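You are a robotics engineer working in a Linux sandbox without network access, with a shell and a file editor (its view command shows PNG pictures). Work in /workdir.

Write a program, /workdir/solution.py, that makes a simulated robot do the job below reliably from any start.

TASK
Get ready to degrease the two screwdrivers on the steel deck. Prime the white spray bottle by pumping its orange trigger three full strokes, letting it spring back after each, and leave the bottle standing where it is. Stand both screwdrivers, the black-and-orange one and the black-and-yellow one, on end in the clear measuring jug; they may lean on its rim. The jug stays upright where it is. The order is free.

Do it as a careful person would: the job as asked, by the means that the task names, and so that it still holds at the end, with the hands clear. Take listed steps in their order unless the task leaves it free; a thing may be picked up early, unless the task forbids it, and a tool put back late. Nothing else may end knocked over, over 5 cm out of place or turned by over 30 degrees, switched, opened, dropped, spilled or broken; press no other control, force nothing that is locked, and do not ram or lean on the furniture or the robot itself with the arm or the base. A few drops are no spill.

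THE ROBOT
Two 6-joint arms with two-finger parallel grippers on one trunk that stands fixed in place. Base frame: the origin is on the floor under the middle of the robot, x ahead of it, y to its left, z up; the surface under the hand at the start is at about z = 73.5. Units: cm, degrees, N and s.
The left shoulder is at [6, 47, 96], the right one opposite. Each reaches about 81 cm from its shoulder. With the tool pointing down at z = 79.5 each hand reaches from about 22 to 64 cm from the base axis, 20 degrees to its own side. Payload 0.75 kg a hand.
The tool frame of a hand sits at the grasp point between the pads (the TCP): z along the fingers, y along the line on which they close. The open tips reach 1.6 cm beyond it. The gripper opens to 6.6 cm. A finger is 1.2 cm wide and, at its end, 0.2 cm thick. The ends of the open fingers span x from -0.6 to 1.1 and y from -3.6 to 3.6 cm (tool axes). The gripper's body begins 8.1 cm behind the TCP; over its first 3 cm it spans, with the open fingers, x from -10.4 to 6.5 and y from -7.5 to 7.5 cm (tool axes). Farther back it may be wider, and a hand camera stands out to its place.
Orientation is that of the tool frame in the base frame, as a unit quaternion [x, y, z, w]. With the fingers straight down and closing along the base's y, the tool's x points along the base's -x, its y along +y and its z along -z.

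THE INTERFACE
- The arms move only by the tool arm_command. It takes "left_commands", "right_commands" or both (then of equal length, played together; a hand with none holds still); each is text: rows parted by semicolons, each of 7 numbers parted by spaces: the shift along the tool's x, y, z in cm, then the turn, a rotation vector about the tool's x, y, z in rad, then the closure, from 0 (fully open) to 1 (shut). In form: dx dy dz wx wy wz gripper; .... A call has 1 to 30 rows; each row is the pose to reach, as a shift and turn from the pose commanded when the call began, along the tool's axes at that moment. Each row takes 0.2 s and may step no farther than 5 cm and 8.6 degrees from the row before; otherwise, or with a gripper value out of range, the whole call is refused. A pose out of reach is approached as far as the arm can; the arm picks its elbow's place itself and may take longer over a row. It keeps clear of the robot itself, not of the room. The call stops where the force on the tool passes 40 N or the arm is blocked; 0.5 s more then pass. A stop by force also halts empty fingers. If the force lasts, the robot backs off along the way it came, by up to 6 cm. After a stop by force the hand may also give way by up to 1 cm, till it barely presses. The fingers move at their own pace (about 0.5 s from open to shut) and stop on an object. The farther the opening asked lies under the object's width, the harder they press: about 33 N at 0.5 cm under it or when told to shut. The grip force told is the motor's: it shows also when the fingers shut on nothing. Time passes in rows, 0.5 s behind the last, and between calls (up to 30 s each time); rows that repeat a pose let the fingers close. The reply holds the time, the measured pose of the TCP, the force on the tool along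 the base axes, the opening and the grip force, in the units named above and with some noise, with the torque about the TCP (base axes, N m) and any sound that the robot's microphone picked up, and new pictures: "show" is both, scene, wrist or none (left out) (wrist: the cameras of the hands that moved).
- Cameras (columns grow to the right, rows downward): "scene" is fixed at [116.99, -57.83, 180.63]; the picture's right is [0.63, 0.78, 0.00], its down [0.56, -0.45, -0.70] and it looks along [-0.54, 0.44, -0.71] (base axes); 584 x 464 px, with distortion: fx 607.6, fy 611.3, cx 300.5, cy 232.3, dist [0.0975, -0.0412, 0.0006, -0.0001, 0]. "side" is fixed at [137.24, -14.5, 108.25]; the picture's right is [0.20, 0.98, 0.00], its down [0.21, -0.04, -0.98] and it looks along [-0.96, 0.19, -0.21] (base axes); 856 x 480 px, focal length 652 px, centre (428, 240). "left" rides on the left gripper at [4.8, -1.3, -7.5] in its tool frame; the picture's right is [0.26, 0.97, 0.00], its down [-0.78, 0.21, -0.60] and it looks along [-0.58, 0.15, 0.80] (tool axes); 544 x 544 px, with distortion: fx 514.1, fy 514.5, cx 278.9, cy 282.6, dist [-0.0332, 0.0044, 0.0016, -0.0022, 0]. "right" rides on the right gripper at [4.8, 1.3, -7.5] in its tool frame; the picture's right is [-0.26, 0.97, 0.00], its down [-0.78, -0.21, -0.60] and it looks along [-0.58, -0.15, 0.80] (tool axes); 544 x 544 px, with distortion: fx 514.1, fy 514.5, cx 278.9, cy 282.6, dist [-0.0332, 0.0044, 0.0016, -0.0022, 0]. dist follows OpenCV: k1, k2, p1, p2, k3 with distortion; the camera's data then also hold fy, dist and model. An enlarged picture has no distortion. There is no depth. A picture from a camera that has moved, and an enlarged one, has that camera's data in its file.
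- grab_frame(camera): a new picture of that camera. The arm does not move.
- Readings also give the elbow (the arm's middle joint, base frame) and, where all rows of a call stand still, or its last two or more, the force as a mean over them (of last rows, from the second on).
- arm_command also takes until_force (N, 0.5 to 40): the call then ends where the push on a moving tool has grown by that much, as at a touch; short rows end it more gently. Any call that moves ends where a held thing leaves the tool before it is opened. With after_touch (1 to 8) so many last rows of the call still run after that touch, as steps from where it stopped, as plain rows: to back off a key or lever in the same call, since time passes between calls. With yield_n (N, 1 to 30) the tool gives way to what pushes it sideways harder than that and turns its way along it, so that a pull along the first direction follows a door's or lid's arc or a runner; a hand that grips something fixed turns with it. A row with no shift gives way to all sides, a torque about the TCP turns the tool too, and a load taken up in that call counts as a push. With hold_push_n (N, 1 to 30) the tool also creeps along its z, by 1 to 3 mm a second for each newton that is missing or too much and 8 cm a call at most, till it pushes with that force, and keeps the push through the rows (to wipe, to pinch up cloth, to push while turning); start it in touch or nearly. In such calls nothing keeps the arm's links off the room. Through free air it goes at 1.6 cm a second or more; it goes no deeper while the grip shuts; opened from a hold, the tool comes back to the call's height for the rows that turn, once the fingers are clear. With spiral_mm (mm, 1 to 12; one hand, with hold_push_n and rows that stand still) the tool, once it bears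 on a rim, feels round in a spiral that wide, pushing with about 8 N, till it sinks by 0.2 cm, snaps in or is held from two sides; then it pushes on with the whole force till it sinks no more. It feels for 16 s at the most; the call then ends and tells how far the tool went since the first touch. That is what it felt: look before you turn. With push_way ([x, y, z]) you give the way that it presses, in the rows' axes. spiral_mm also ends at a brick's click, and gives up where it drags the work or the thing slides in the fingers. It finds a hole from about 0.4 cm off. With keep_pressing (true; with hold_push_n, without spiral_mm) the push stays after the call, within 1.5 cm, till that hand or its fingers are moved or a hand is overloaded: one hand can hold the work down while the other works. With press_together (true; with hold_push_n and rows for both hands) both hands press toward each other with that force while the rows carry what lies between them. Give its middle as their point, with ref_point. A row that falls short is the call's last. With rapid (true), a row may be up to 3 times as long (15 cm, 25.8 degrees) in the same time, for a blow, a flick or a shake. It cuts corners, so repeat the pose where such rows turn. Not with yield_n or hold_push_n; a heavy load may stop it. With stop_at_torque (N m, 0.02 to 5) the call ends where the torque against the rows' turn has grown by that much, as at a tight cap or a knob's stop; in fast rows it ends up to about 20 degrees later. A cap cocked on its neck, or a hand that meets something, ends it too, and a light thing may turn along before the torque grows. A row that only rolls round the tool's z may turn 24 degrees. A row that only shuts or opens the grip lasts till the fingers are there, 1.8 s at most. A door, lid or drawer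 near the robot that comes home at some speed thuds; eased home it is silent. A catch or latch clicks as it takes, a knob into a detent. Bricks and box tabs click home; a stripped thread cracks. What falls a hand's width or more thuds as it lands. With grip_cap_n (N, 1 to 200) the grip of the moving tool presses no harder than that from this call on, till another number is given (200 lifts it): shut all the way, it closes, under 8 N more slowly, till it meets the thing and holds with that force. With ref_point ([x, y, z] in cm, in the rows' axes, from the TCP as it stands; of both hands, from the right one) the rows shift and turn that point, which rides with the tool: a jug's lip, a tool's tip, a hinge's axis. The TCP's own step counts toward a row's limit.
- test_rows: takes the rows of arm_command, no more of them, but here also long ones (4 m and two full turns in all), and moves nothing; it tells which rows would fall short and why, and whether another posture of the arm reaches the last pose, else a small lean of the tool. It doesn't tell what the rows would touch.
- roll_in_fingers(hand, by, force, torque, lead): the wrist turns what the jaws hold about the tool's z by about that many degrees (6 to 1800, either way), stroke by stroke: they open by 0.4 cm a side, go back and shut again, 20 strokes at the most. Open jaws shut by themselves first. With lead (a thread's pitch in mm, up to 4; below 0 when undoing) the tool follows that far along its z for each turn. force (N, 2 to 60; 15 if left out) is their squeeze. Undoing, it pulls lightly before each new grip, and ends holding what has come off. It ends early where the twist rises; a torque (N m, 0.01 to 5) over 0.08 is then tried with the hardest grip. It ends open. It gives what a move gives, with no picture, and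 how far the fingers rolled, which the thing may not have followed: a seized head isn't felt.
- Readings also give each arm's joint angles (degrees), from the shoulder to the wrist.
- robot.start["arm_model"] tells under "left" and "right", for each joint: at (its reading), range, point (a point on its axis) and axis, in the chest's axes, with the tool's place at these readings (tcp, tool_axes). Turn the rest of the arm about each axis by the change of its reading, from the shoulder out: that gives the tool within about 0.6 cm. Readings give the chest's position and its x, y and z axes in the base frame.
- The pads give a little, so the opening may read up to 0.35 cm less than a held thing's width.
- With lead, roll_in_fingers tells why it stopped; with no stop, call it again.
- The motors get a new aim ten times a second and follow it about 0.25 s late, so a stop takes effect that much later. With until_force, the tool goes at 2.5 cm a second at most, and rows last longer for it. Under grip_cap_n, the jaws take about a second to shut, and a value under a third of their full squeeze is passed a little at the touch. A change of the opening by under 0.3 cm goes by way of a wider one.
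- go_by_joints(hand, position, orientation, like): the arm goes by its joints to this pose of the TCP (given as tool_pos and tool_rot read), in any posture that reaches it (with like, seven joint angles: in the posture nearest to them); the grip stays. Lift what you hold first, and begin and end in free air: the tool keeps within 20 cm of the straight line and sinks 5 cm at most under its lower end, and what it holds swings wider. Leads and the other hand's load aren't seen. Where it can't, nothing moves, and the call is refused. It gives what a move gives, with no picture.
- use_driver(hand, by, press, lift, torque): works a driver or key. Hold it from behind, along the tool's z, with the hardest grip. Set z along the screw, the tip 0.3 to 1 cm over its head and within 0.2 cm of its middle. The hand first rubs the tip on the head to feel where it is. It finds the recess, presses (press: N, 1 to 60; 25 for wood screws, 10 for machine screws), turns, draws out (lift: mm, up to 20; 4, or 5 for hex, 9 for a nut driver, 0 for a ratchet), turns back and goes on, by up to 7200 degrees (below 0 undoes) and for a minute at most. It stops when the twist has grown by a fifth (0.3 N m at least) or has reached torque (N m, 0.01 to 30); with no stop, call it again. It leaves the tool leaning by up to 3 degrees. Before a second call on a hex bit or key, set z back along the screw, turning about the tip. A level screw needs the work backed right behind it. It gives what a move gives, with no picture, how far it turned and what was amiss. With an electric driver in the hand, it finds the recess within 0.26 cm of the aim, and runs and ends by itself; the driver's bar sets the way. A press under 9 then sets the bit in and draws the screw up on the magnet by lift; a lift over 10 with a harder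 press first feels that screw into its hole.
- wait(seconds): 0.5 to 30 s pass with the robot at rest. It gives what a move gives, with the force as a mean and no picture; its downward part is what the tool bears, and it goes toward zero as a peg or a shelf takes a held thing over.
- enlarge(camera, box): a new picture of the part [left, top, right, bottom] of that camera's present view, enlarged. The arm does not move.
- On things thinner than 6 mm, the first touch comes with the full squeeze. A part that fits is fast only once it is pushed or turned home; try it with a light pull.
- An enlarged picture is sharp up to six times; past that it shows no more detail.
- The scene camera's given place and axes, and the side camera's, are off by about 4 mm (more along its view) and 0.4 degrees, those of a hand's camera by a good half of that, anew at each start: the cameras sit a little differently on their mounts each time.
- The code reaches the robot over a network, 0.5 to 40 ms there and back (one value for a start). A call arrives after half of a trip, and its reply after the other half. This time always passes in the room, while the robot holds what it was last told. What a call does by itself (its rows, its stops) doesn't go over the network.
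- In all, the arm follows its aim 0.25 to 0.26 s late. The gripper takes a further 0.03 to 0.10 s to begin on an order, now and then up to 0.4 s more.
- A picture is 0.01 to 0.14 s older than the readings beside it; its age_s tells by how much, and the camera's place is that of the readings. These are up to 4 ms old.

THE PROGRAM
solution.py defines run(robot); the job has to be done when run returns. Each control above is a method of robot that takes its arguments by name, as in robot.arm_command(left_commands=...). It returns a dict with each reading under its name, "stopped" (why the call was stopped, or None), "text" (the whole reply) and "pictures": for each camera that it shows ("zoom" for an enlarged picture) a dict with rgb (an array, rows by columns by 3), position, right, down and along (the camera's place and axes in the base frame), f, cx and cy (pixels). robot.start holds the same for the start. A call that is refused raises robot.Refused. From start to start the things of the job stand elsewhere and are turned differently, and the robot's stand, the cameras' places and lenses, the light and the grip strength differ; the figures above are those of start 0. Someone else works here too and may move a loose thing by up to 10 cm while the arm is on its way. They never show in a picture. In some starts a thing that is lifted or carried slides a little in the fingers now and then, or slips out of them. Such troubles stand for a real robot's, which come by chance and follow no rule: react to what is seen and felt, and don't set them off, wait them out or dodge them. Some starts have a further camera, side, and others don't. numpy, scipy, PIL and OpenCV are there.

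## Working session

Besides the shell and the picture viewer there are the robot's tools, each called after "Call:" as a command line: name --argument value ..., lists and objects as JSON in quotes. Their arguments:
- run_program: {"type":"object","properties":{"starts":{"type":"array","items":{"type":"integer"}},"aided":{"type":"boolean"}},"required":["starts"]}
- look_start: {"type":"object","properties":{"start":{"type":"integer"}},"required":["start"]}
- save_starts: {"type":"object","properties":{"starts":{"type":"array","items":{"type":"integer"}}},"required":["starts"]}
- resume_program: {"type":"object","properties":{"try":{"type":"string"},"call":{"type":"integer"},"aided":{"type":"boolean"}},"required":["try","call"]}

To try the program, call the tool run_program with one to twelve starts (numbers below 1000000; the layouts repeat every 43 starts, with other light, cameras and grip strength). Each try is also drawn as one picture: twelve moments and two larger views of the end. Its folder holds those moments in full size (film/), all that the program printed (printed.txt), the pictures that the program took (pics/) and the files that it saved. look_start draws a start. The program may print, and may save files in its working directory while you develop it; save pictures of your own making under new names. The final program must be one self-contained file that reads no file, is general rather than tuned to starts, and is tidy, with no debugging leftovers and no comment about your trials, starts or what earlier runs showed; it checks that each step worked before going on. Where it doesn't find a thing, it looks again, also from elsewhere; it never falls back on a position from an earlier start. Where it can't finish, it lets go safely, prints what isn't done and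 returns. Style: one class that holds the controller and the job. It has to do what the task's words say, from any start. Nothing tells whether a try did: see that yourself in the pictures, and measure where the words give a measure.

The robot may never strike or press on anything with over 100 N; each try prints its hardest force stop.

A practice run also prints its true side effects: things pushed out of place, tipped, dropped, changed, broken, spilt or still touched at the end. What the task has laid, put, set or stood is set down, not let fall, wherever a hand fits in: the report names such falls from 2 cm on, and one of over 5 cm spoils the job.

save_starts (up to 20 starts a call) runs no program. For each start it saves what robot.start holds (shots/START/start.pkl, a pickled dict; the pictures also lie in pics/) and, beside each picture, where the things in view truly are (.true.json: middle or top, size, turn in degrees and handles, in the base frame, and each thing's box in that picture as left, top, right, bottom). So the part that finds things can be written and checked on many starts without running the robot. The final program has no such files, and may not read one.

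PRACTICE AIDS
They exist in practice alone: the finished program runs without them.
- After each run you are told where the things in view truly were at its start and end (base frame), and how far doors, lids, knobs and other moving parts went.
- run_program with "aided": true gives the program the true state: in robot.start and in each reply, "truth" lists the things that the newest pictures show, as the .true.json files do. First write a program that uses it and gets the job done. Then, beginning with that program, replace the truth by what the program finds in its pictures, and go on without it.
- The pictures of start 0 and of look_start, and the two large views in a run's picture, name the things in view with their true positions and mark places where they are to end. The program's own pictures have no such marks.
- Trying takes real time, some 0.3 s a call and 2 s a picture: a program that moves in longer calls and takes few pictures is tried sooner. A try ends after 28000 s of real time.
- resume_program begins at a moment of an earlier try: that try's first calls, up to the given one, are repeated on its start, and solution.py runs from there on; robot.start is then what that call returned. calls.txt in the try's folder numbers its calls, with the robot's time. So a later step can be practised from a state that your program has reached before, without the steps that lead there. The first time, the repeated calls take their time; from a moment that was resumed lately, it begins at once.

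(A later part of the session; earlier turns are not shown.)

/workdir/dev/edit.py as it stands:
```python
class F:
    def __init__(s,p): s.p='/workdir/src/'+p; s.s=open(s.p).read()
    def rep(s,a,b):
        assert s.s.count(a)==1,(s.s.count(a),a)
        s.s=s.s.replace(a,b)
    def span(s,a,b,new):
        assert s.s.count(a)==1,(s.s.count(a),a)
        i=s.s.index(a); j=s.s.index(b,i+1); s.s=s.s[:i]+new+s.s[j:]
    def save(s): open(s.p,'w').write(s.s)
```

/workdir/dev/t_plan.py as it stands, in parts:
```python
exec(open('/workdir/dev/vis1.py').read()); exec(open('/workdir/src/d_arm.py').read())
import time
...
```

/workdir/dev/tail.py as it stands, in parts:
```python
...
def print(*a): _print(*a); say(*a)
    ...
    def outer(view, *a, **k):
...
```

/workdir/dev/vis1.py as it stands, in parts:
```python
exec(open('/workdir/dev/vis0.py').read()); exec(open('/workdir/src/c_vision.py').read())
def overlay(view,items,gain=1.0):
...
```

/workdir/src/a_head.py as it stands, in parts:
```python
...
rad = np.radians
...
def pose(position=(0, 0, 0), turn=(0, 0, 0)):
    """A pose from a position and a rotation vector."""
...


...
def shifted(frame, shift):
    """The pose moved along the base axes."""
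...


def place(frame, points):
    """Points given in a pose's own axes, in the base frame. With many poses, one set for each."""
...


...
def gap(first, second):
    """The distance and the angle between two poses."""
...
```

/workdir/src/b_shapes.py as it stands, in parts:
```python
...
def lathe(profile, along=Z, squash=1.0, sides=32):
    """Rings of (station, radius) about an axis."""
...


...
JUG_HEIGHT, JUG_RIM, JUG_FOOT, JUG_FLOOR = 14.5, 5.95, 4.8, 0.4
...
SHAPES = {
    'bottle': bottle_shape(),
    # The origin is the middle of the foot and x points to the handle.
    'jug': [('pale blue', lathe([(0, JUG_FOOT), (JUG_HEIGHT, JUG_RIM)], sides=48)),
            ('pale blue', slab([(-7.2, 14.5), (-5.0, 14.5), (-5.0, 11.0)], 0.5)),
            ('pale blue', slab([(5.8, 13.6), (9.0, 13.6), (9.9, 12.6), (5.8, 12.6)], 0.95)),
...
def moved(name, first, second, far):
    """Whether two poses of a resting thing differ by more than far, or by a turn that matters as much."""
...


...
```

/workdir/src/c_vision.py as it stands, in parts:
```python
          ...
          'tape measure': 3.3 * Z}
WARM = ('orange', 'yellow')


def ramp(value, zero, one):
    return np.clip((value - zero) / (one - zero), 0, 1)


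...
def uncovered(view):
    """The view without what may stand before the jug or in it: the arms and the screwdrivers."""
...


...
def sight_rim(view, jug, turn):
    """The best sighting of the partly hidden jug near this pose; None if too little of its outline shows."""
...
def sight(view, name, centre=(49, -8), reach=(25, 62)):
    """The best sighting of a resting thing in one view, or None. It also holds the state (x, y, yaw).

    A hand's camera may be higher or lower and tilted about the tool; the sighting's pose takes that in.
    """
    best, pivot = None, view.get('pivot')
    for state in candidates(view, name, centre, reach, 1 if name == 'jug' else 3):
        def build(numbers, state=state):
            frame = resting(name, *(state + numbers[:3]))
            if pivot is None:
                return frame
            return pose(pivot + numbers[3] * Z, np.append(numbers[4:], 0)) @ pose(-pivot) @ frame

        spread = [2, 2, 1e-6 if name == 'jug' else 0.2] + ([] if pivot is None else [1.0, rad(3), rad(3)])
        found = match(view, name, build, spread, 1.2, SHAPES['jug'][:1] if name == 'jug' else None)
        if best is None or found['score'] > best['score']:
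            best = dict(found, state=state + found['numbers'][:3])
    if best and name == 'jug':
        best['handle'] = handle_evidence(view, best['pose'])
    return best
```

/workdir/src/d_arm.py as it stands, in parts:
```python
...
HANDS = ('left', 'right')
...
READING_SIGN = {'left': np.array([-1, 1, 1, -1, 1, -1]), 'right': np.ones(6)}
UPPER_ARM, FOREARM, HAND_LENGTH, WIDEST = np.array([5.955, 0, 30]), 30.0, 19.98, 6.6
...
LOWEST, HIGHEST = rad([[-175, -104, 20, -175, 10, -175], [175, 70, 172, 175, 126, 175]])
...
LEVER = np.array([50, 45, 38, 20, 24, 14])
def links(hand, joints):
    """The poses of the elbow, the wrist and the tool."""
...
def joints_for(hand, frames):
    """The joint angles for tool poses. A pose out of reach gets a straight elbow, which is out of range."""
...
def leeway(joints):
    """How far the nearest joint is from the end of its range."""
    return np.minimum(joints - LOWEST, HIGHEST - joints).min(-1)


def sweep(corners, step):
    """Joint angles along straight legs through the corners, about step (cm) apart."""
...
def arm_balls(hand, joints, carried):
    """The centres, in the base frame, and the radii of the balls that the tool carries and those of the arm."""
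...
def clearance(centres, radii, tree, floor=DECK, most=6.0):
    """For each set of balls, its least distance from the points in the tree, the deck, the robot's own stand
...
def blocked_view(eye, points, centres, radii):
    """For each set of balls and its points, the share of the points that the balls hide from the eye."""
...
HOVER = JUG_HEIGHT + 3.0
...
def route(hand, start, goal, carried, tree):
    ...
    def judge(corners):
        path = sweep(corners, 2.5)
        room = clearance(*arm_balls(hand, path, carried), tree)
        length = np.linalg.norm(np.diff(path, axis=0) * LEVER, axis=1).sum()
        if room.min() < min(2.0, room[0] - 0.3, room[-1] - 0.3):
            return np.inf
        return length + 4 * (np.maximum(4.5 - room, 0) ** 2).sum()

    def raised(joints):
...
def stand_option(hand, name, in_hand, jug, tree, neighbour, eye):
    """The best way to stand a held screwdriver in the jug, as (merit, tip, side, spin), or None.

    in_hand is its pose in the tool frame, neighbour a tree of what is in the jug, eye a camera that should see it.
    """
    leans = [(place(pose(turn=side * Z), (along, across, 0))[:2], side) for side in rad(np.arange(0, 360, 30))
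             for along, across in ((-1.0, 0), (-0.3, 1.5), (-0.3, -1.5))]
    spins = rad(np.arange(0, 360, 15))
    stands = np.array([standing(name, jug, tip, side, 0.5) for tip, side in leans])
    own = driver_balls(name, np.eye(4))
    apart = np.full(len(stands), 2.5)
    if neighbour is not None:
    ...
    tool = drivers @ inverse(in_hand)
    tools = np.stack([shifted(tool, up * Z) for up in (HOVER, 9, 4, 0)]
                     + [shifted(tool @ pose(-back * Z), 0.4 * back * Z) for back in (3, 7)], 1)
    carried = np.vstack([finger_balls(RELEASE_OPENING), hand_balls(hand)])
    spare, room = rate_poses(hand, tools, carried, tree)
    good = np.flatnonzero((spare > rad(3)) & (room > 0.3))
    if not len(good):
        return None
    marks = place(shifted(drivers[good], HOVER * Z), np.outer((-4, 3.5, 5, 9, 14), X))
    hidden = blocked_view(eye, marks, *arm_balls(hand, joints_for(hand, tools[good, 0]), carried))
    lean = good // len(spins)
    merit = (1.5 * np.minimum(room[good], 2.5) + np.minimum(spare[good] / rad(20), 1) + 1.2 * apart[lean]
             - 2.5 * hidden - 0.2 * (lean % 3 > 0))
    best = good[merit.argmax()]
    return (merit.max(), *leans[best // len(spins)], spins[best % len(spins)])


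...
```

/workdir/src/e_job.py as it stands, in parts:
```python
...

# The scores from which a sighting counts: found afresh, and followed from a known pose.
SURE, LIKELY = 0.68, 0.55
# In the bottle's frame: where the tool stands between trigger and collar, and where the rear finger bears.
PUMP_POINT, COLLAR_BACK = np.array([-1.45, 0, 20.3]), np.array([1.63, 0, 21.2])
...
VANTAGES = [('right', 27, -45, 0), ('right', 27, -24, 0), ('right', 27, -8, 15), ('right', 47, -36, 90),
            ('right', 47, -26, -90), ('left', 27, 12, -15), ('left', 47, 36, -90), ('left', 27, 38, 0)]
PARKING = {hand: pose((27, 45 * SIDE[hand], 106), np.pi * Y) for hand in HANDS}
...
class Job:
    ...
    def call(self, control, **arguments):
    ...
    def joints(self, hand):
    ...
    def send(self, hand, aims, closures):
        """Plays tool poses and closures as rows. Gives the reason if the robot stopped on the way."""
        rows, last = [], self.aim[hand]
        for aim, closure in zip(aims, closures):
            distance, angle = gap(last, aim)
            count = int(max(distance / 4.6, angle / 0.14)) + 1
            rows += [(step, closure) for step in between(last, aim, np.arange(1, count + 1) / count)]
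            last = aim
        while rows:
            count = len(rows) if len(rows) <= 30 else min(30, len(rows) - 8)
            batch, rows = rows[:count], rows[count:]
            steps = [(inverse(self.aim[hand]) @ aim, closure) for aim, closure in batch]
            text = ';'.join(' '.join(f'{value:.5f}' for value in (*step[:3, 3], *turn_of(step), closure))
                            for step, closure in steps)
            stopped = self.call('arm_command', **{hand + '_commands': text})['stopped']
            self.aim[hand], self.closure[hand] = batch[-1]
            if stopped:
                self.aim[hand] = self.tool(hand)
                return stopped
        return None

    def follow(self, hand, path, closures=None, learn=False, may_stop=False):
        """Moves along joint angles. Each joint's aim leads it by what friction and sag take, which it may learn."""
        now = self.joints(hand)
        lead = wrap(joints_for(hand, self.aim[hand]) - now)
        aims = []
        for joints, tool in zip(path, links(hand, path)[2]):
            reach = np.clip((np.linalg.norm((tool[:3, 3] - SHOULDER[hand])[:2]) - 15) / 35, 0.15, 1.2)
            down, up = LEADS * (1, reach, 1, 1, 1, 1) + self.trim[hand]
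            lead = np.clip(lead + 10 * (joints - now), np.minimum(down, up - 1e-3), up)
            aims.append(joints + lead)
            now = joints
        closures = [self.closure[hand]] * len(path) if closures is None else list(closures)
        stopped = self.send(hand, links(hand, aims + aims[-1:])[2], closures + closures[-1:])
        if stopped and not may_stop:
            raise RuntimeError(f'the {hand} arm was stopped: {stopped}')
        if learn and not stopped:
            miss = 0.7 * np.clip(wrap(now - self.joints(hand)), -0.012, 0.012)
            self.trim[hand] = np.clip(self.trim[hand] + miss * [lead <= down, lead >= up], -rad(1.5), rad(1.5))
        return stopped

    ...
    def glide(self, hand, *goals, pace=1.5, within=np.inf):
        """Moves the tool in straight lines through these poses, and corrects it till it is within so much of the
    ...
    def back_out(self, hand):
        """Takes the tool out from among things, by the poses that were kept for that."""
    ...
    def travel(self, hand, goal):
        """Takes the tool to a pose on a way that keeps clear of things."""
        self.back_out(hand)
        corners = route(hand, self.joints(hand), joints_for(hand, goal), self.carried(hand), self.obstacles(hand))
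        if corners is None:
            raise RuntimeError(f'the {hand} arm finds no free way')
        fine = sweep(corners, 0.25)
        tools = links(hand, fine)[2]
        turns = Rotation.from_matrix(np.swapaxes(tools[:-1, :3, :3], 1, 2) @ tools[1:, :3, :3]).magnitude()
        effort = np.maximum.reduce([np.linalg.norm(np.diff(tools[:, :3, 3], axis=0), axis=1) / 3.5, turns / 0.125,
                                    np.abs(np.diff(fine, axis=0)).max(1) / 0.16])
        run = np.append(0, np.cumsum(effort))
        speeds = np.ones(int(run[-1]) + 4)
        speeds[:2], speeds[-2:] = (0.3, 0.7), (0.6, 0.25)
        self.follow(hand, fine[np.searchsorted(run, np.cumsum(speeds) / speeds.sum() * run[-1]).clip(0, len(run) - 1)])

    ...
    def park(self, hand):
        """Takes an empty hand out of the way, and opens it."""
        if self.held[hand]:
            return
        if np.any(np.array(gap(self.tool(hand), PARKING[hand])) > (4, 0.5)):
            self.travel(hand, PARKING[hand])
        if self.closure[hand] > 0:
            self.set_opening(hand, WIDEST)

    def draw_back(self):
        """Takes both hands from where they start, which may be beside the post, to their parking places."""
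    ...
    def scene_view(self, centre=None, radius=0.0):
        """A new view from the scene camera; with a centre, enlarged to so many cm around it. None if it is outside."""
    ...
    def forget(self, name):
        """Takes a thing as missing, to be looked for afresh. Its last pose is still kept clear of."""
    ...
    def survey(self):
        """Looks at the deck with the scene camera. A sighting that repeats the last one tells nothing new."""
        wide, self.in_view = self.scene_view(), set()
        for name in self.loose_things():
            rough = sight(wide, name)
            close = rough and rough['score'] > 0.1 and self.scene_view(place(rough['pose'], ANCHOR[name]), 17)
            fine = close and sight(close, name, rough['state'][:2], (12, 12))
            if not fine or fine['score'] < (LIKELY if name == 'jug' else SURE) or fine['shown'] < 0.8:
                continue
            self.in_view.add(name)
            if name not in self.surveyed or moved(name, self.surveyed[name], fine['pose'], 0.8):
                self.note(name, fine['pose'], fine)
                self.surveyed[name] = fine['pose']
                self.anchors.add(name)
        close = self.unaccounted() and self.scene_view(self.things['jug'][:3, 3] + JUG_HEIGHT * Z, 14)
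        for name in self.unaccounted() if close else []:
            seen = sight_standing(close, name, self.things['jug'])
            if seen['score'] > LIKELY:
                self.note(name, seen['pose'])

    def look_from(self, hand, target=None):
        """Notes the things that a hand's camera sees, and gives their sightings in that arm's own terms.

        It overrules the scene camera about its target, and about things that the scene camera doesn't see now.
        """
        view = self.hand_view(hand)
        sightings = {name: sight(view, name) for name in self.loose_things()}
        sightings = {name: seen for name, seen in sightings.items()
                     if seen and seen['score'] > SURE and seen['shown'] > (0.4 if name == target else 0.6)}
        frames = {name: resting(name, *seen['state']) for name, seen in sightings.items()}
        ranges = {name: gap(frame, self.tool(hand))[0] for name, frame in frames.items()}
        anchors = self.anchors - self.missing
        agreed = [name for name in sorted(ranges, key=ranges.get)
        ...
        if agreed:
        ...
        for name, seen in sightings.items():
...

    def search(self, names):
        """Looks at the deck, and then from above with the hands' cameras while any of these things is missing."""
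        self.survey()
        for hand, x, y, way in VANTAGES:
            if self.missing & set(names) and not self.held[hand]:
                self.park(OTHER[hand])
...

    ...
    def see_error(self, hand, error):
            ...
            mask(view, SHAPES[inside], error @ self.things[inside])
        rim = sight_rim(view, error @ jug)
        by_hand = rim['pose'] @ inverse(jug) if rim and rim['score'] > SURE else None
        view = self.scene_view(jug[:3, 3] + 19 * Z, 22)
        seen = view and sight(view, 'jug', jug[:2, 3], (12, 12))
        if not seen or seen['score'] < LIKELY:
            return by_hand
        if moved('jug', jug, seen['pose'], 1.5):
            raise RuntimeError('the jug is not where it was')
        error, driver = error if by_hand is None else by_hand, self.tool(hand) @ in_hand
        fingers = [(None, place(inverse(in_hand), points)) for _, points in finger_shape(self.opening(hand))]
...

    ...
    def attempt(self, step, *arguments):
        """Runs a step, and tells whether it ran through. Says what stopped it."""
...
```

```bash
cd /workdir && python3 - <<'EOF'
exec(open('/workdir/dev/edit.py').read())
f=F('c_vision.py')
f.rep('''    best, pivot = None, view.get('pivot')
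    for state in candidates''','''    best, pivot = None, view.get('pivot')
    view = uncovered(view) if name == 'jug' else view
    for state in candidates''')
f.rep('''WARM = ('orange', 'yellow')
''','''WARM = ('orange', 'yellow')
# The scores from which a sighting counts: found afresh, and followed from a known pose.
SURE, LIKELY = 0.68, 0.55
''')
f.s=f.s.rstrip('\n')+'''


def counts(name, seen, shown):
    """Whether a sighting is good, with at least this share of the thing in view. Of the clear jug, less will do."""
    least = (LIKELY, min(shown, 0.5)) if name == 'jug' else (SURE, shown)
    return bool(seen) and seen['score'] > least[0] and seen['shown'] > least[1]


'''
f.save()

f=F('d_arm.py')
f.rep('''    """How far the nearest joint is from the end of its range."""
    return np.minimum(joints - LOWEST, HIGHEST - joints).min(-1)
''','''    """How far the nearest joint is from the end of its range. The wrist also has to stay in front of the shoulder's
    upright axis, round which the arm would whirl."""
    lift, bend = joints[..., 1], joints[..., 2]
    ahead = UPPER_ARM[0] * np.cos(lift) + UPPER_ARM[2] * np.sin(lift) + FOREARM * np.sin(lift + bend)
    return np.minimum(np.minimum(joints - LOWEST, HIGHEST - joints).min(-1), (ahead - 10) / 25)
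''')
f.rep('''        path = sweep(corners, 2.5)
        room = clearance(*arm_balls(hand, path, carried), tree)
        length = np.linalg.norm(np.diff(path, axis=0) * LEVER, axis=1).sum()
        if room.min() < min(2.0, room[0] - 0.3, room[-1] - 0.3):
            return np.inf
        return length + 4 * (np.maximum(4.5 - room, 0) ** 2).sum()
''','''        path = sweep(corners, 2.5)
        room, spare = clearance(*arm_balls(hand, path, carried), tree), leeway(path)
        if room.min() < min(2.0, room[0] - 0.3, room[-1] - 0.3) or spare.min() < min(0, spare[0], spare[-1]):
            return np.inf
        length = np.linalg.norm(np.diff(path, axis=0) * LEVER, axis=1).sum()
        return length + 4 * (np.maximum(4.5 - room, 0) ** 2).sum()
''')
f.rep('''    marks = place(shifted(drivers[good], HOVER * Z), np.outer((-4, 3.5, 5, 9, 14), X))
    hidden = blocked_view(eye, marks, *arm_balls(hand, joints_for(hand, tools[good, 0]), carried))
    lean = good // len(spins)
    merit = (1.5 * np.minimum(room[good], 2.5) + np.minimum(spare[good] / rad(20), 1) + 1.2 * apart[lean]
             - 2.5 * hidden - 0.2 * (lean % 3 > 0))
''','''    arm = arm_balls(hand, joints_for(hand, tools[good, 0]), carried)
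    hidden = blocked_view(eye, place(shifted(drivers[good], HOVER * Z), np.outer((-4, 3.5, 5, 9, 14), X)), *arm)
    covered = blocked_view(eye, place(jug, lathe([(0, JUG_FOOT), (JUG_HEIGHT, JUG_RIM)], sides=8)), *arm)
    lean = good // len(spins)
    merit = (1.5 * np.minimum(room[good], 2.5) + np.minimum(spare[good] / rad(20), 1) + 1.2 * apart[lean]
             - 2.5 * hidden - 3 * ramp(covered, 0.4, 1) - 0.2 * (lean % 3 > 0))
''')
f.rep("in_hand is its pose in the tool frame, neighbour a tree of what is in the jug, eye a camera that should see it.","in_hand is its pose in the tool frame, neighbour a tree of what is in the jug, eye a camera that should see both.")
f.save()

f=F('e_job.py')
f.rep('''# The scores from which a sighting counts: found afresh, and followed from a known pose.
SURE, LIKELY = 0.68, 0.55
''','')
f.rep('''            stopped = self.call('arm_command', **{hand + '_commands': text})['stopped']
            self.aim[hand], self.closure[hand] = batch[-1]
            if stopped:
                self.aim[hand] = self.tool(hand)
                return stopped
        return None
''','''            reply = self.call('arm_command', **{hand + '_commands': text})
            self.aim[hand], self.closure[hand] = batch[-1]
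            if reply['stopped']:
                self.aim[hand] = self.tool(hand)
                return reply['stopped']
            if 'out of reach' in reply['text']:
                self.give_up_move(hand)
        return None

    def give_up_move(self, hand):
        """Ends a move that the arm has not followed, and makes the tool's present pose the commanded one."""
        tool = self.tool(hand)
        like = np.insert(np.degrees(self.joints(hand)) * READING_SIGN[hand], 2, 0)
        self.call('go_by_joints', hand=hand, position=self.reading[hand + '_tool_pos'],
                  orientation=self.reading[hand + '_tool_rot'], like=like.tolist())
        self.aim[hand] = tool
        raise RuntimeError(f'the {hand} arm did not get where it was sent')
''')
f.rep('''            raise RuntimeError(f'the {hand} arm was stopped: {stopped}')
        if learn''','''            raise RuntimeError(f'the {hand} arm was stopped: {stopped}')
        if not stopped and gap(self.tool(hand), links(hand, now)[2])[0] > 3.5:
            self.give_up_move(hand)
        if learn''')
f.rep('''        """Takes an empty hand out of the way, and opens it."""
        if self.held[hand]:
            return
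        if np.any(np.array(gap(self.tool(hand), PARKING[hand])) > (4, 0.5)):
            self.travel(hand, PARKING[hand])
        if self.closure[hand] > 0:
''','''        """Takes a hand out of the way, and opens it if it is empty."""
        if np.any(np.array(gap(self.tool(hand), PARKING[hand])) > (4, 0.5)):
            self.travel(hand, PARKING[hand])
        if self.closure[hand] > 0 and not self.held[hand]:
''')
f.rep('''            if not fine or fine['score'] < (LIKELY if name == 'jug' else SURE) or fine['shown'] < 0.8:
''','''            if not counts(name, fine, 0.8):
''')
f.rep('''        sightings = {name: seen for name, seen in sightings.items()
                     if seen and seen['score'] > SURE and seen['shown'] > (0.4 if name == target else 0.6)}
''','''        sightings = {name: seen for name, seen in sightings.items()
                     if counts(name, seen, 0.4 if name == target else 0.6)}
''')
f.rep('''        self.survey()
        for hand, x, y, way in VANTAGES:
''','''        for hand in HANDS if self.missing & set(names) else []:
            self.park(hand)
        self.survey()
        for hand, x, y, way in VANTAGES:
''')
f.rep('''        rim = sight_rim(view, error @ jug)
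''','''        rim = sight_rim(view, error @ jug, rad(1.5))
''')
f.rep('''        view = self.scene_view(jug[:3, 3] + 19 * Z, 22)
        seen = view and sight(view, 'jug', jug[:2, 3], (12, 12))
        if not seen or seen['score'] < LIKELY:
            return by_hand
        if moved('jug', jug, seen['pose'], 1.5):
            raise RuntimeError('the jug is not where it was')
''','''        view = 'jug' in self.anchors and self.scene_view(jug[:3, 3] + 19 * Z, 22)
        seen = view and sight_rim(view, jug, 0)
        if not seen:
            return by_hand
        if seen['score'] < LIKELY or moved('jug', jug, seen['pose'], 1.5):
            self.forget('jug')
            raise RuntimeError('the jug is not where it was')
''')
f.rep('''        self.back_out(hand)
        self.park(hand)

    def work''','''        self.back_out(hand)
        if not self.held[hand]:
            self.park(hand)

    def work''')
f.save()
EOF
grep -n "self.missing" src/e_job.py; python3 - <<'EOF'
import re,glob
import numpy as np
for d in sorted(glob.glob('/workdir/runs/01[12]*/trace.txt')):
    m=[(np.linalg.norm([float(x) for x in l.split('miss [')[1].split(']')[0].split()]),l.split()[0]) for l in open(d) if ' miss [' in l]
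    print(d[14:26],[(round(a,1),b) for a,b in sorted(m)[-3:]])
EOF
```

```text
38:        self.missing, self.lifted, self.in_jug = set(SHAPES), set(), set()
233:        self.missing.discard(name)
238:        self.missing.add(name)
248:        return [name for name in self.loose_things() if name in self.lifted & self.missing]
281:        anchors = self.anchors - self.missing
300:        for hand in HANDS if self.missing & set(names) else []:
304:            if self.missing & set(names) and not self.held[hand]:
311:        for name in self.missing & set(names):
324:            self.missing.add(name)
681:        undone += [f'the {name} is not seen upright' for name in ('bottle', 'jug') if name in self.missing]
011_start0/t [(np.float64(0.6), '#132'), (np.float64(0.7), '#145'), (np.float64(0.7), '#60')]
011_start16/ [(np.float64(0.6), '#72'), (np.float64(0.6), '#211'), (np.float64(0.8), '#257')]
011_start2/t [(np.float64(0.7), '#132'), (np.float64(0.8), '#163'), (np.float64(1.0), '#159')]
011_start5/t [(np.float64(0.8), '#290'), (np.float64(0.8), '#337'), (np.float64(0.9), '#191')]
012_start1/t [(np.float64(1.0), '#101'), (np.float64(1.0), '#167'), (np.float64(1.1), '#151')]
012_start10/ [(np.float64(0.8), '#131'), (np.float64(0.8), '#156'), (np.float64(0.9), '#93')]
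012_start11/ [(np.float64(0.7), '#101'), (np.float64(0.8), '#71'), (np.float64(0.8), '#97')]
012_start13/ [(np.float64(0.8), '#107'), (np.float64(1.2), '#103'), (np.float64(1.3), '#155')]
012_start14/ [(np.float64(0.7), '#87'), (np.float64(0.7), '#96'), (np.float64(0.8), '#58')]
012_start15/ [(np.float64(0.7), '#79'), (np.float64(0.7), '#69'), (np.float64(0.8), '#103')]
012_start3/t [(np.float64(0.8), '#62'), (np.float64(0.8), '#273'), (np.float64(0.9), '#239')]
012_start4/t [(np.float64(0.6), '#119'), (np.float64(0.7), '#113'), (np.float64(0.9), '#164')]
012_start5/t [(np.float64(1.0), '#114'), (np.float64(1.1), '#171'), (np.float64(1.2), '#150')]
012_start7/t [(np.float64(0.8), '#148'), (np.float64(0.8), '#99'), (np.float64(0.9), '#95')]
012_start8/t [(np.float64(1.2), '#163'), (np.float64(1.3), '#113'), (np.float64(1.5), '#117')]
012_start9/t [(np.float64(8.3), '#203'), (np.float64(8.5), '#193'), (np.float64(8.6), '#202')]
```

```bash
cd /workdir && sed -i 's/links(hand, now)\[2\])\[0\] > 3.5/links(hand, now)[2])[0] > 3/' src/e_job.py && cat build.sh && cat dev/tail.py > dev/tail_x.py && cat >> dev/tail_x.py <<'EOF'
def MAIN(job):
    job.draw_back(); job.search(SHAPES)
    for hand in HANDS:
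        t = job.tool(hand)
        job.glide(hand, shifted(t, 8 * Z), pace=3)
        t = job.tool(hand)
        job.attempt(job.send, hand, [shifted(t, 32 * Z)], [0])
        print(hand, 'after', job.tool(hand)[:3, 3], job.aim[hand][:3, 3], job.reading[hand + '_joint angles'], job.reading['text'][:200].replace('\n', ' | '))
        job.park(hand)
        print('parked', job.tool(hand)[:3, 3], job.aim[hand][:3, 3])
EOF
./build.sh dev/tail_x.py
```

```text
#!/bin/bash
# usage: build.sh [extra dev files...]
cd /workdir
python - "$@" <<'P'
import sys,glob
parts=[open(f).read().strip('\n') for f in sorted(glob.glob('src/*.py'))+sys.argv[1:]]
open('solution.py','w').write('\n\n\n'.join(parts)+'\n')
P
python -c "import ast;ast.parse(open('/workdir/solution.py').read())" && wc -l solution.py
1554 solution.py
```

Call:
run_program --starts '[0]'

```text
start 0: the program ran to its end; ended at 21 s after 16 calls; force stops 0; side effects: none; picture: runs/013_start0/film.png
truly, at the start (base frame, cm): spray bottle trigger middle [51.5, 12.1, 96.0], turned to -0.0 degrees (shut 0.0, open 20.0); cross screwdriver middle [51.0, -35.5, 75.0], turned -170.0 degrees; flat screwdriver middle [40.9, -13.1, 75.0], turned 97.0 degrees; measuring jug middle [55.4, -5.5, 80.7], turned -16.0 degrees; tape measure middle [41.5, -49.3, 76.8], turned 90.0 degrees
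truly, at the end (base frame, cm): spray bottle trigger middle [51.5, 12.1, 96.0], turned to -0.0 degrees (shut 0.0, open 20.0); cross screwdriver middle [51.0, -35.5, 75.0], turned -170.0 degrees; flat screwdriver middle [40.9, -13.1, 75.0], turned 97.0 degrees; tape measure middle [41.5, -49.3, 76.8], turned 90.0 degrees; spray bottle middle [51.5, 15.7, 87.0], turned 90.0 degrees
truly, parts that move: spray bottle trigger turns from 0 (shut) to 20 (open) degrees: -0 at the start, -0 to -0 on the way, -0 at the end
Trouble: the left arm did not get where it was sent.
  (at #11 in send)
left after [ 26.54  44.77 123.33] [ 26.53  44.77 123.32] [6.1, -18.2, 0.0, 73.8, 0.2, 125.5, 6.5] time_s: 12.3 | left_tool_pos: [26.54, 44.77, 123.33] | left_tool_rot: [-0.003, 1.0, 0.0, -0.011] | left_wrist_force: [-0.2, 0.2, 4.5] | left_ft_torque: [-0.01, 0.03, 0.02] | left_opening: 6.61 | left_gripper_forc
parked [ 26.97  45.12 105.39] [ 26.85  45.16 105.89]
Trouble: the right arm did not get where it was sent.
  (at #15 in send)
right after [ 26.85 -45.5  124.05] [ 26.82 -45.48 124.01] [3.6, -18.0, 0.0, 71.9, 0.6, 125.4, 4.0] time_s: 18.6 | left_tool_pos: [26.93, 45.11, 105.34] | left_tool_rot: [-0.001, 1.0, 0.003, -0.011] | left_wrist_force: [8.7, -0.7, 4.2] | left_ft_torque: [-0.02, 0.29, 0.0] | left_opening: 6.61 | left_gripper_for
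parked [ 27.01 -45.04 105.55] [ 26.83 -45.01 105.89]
```

```bash
cd /workdir && ./build.sh dev/tail.py
```

```text
1544 solution.py
```

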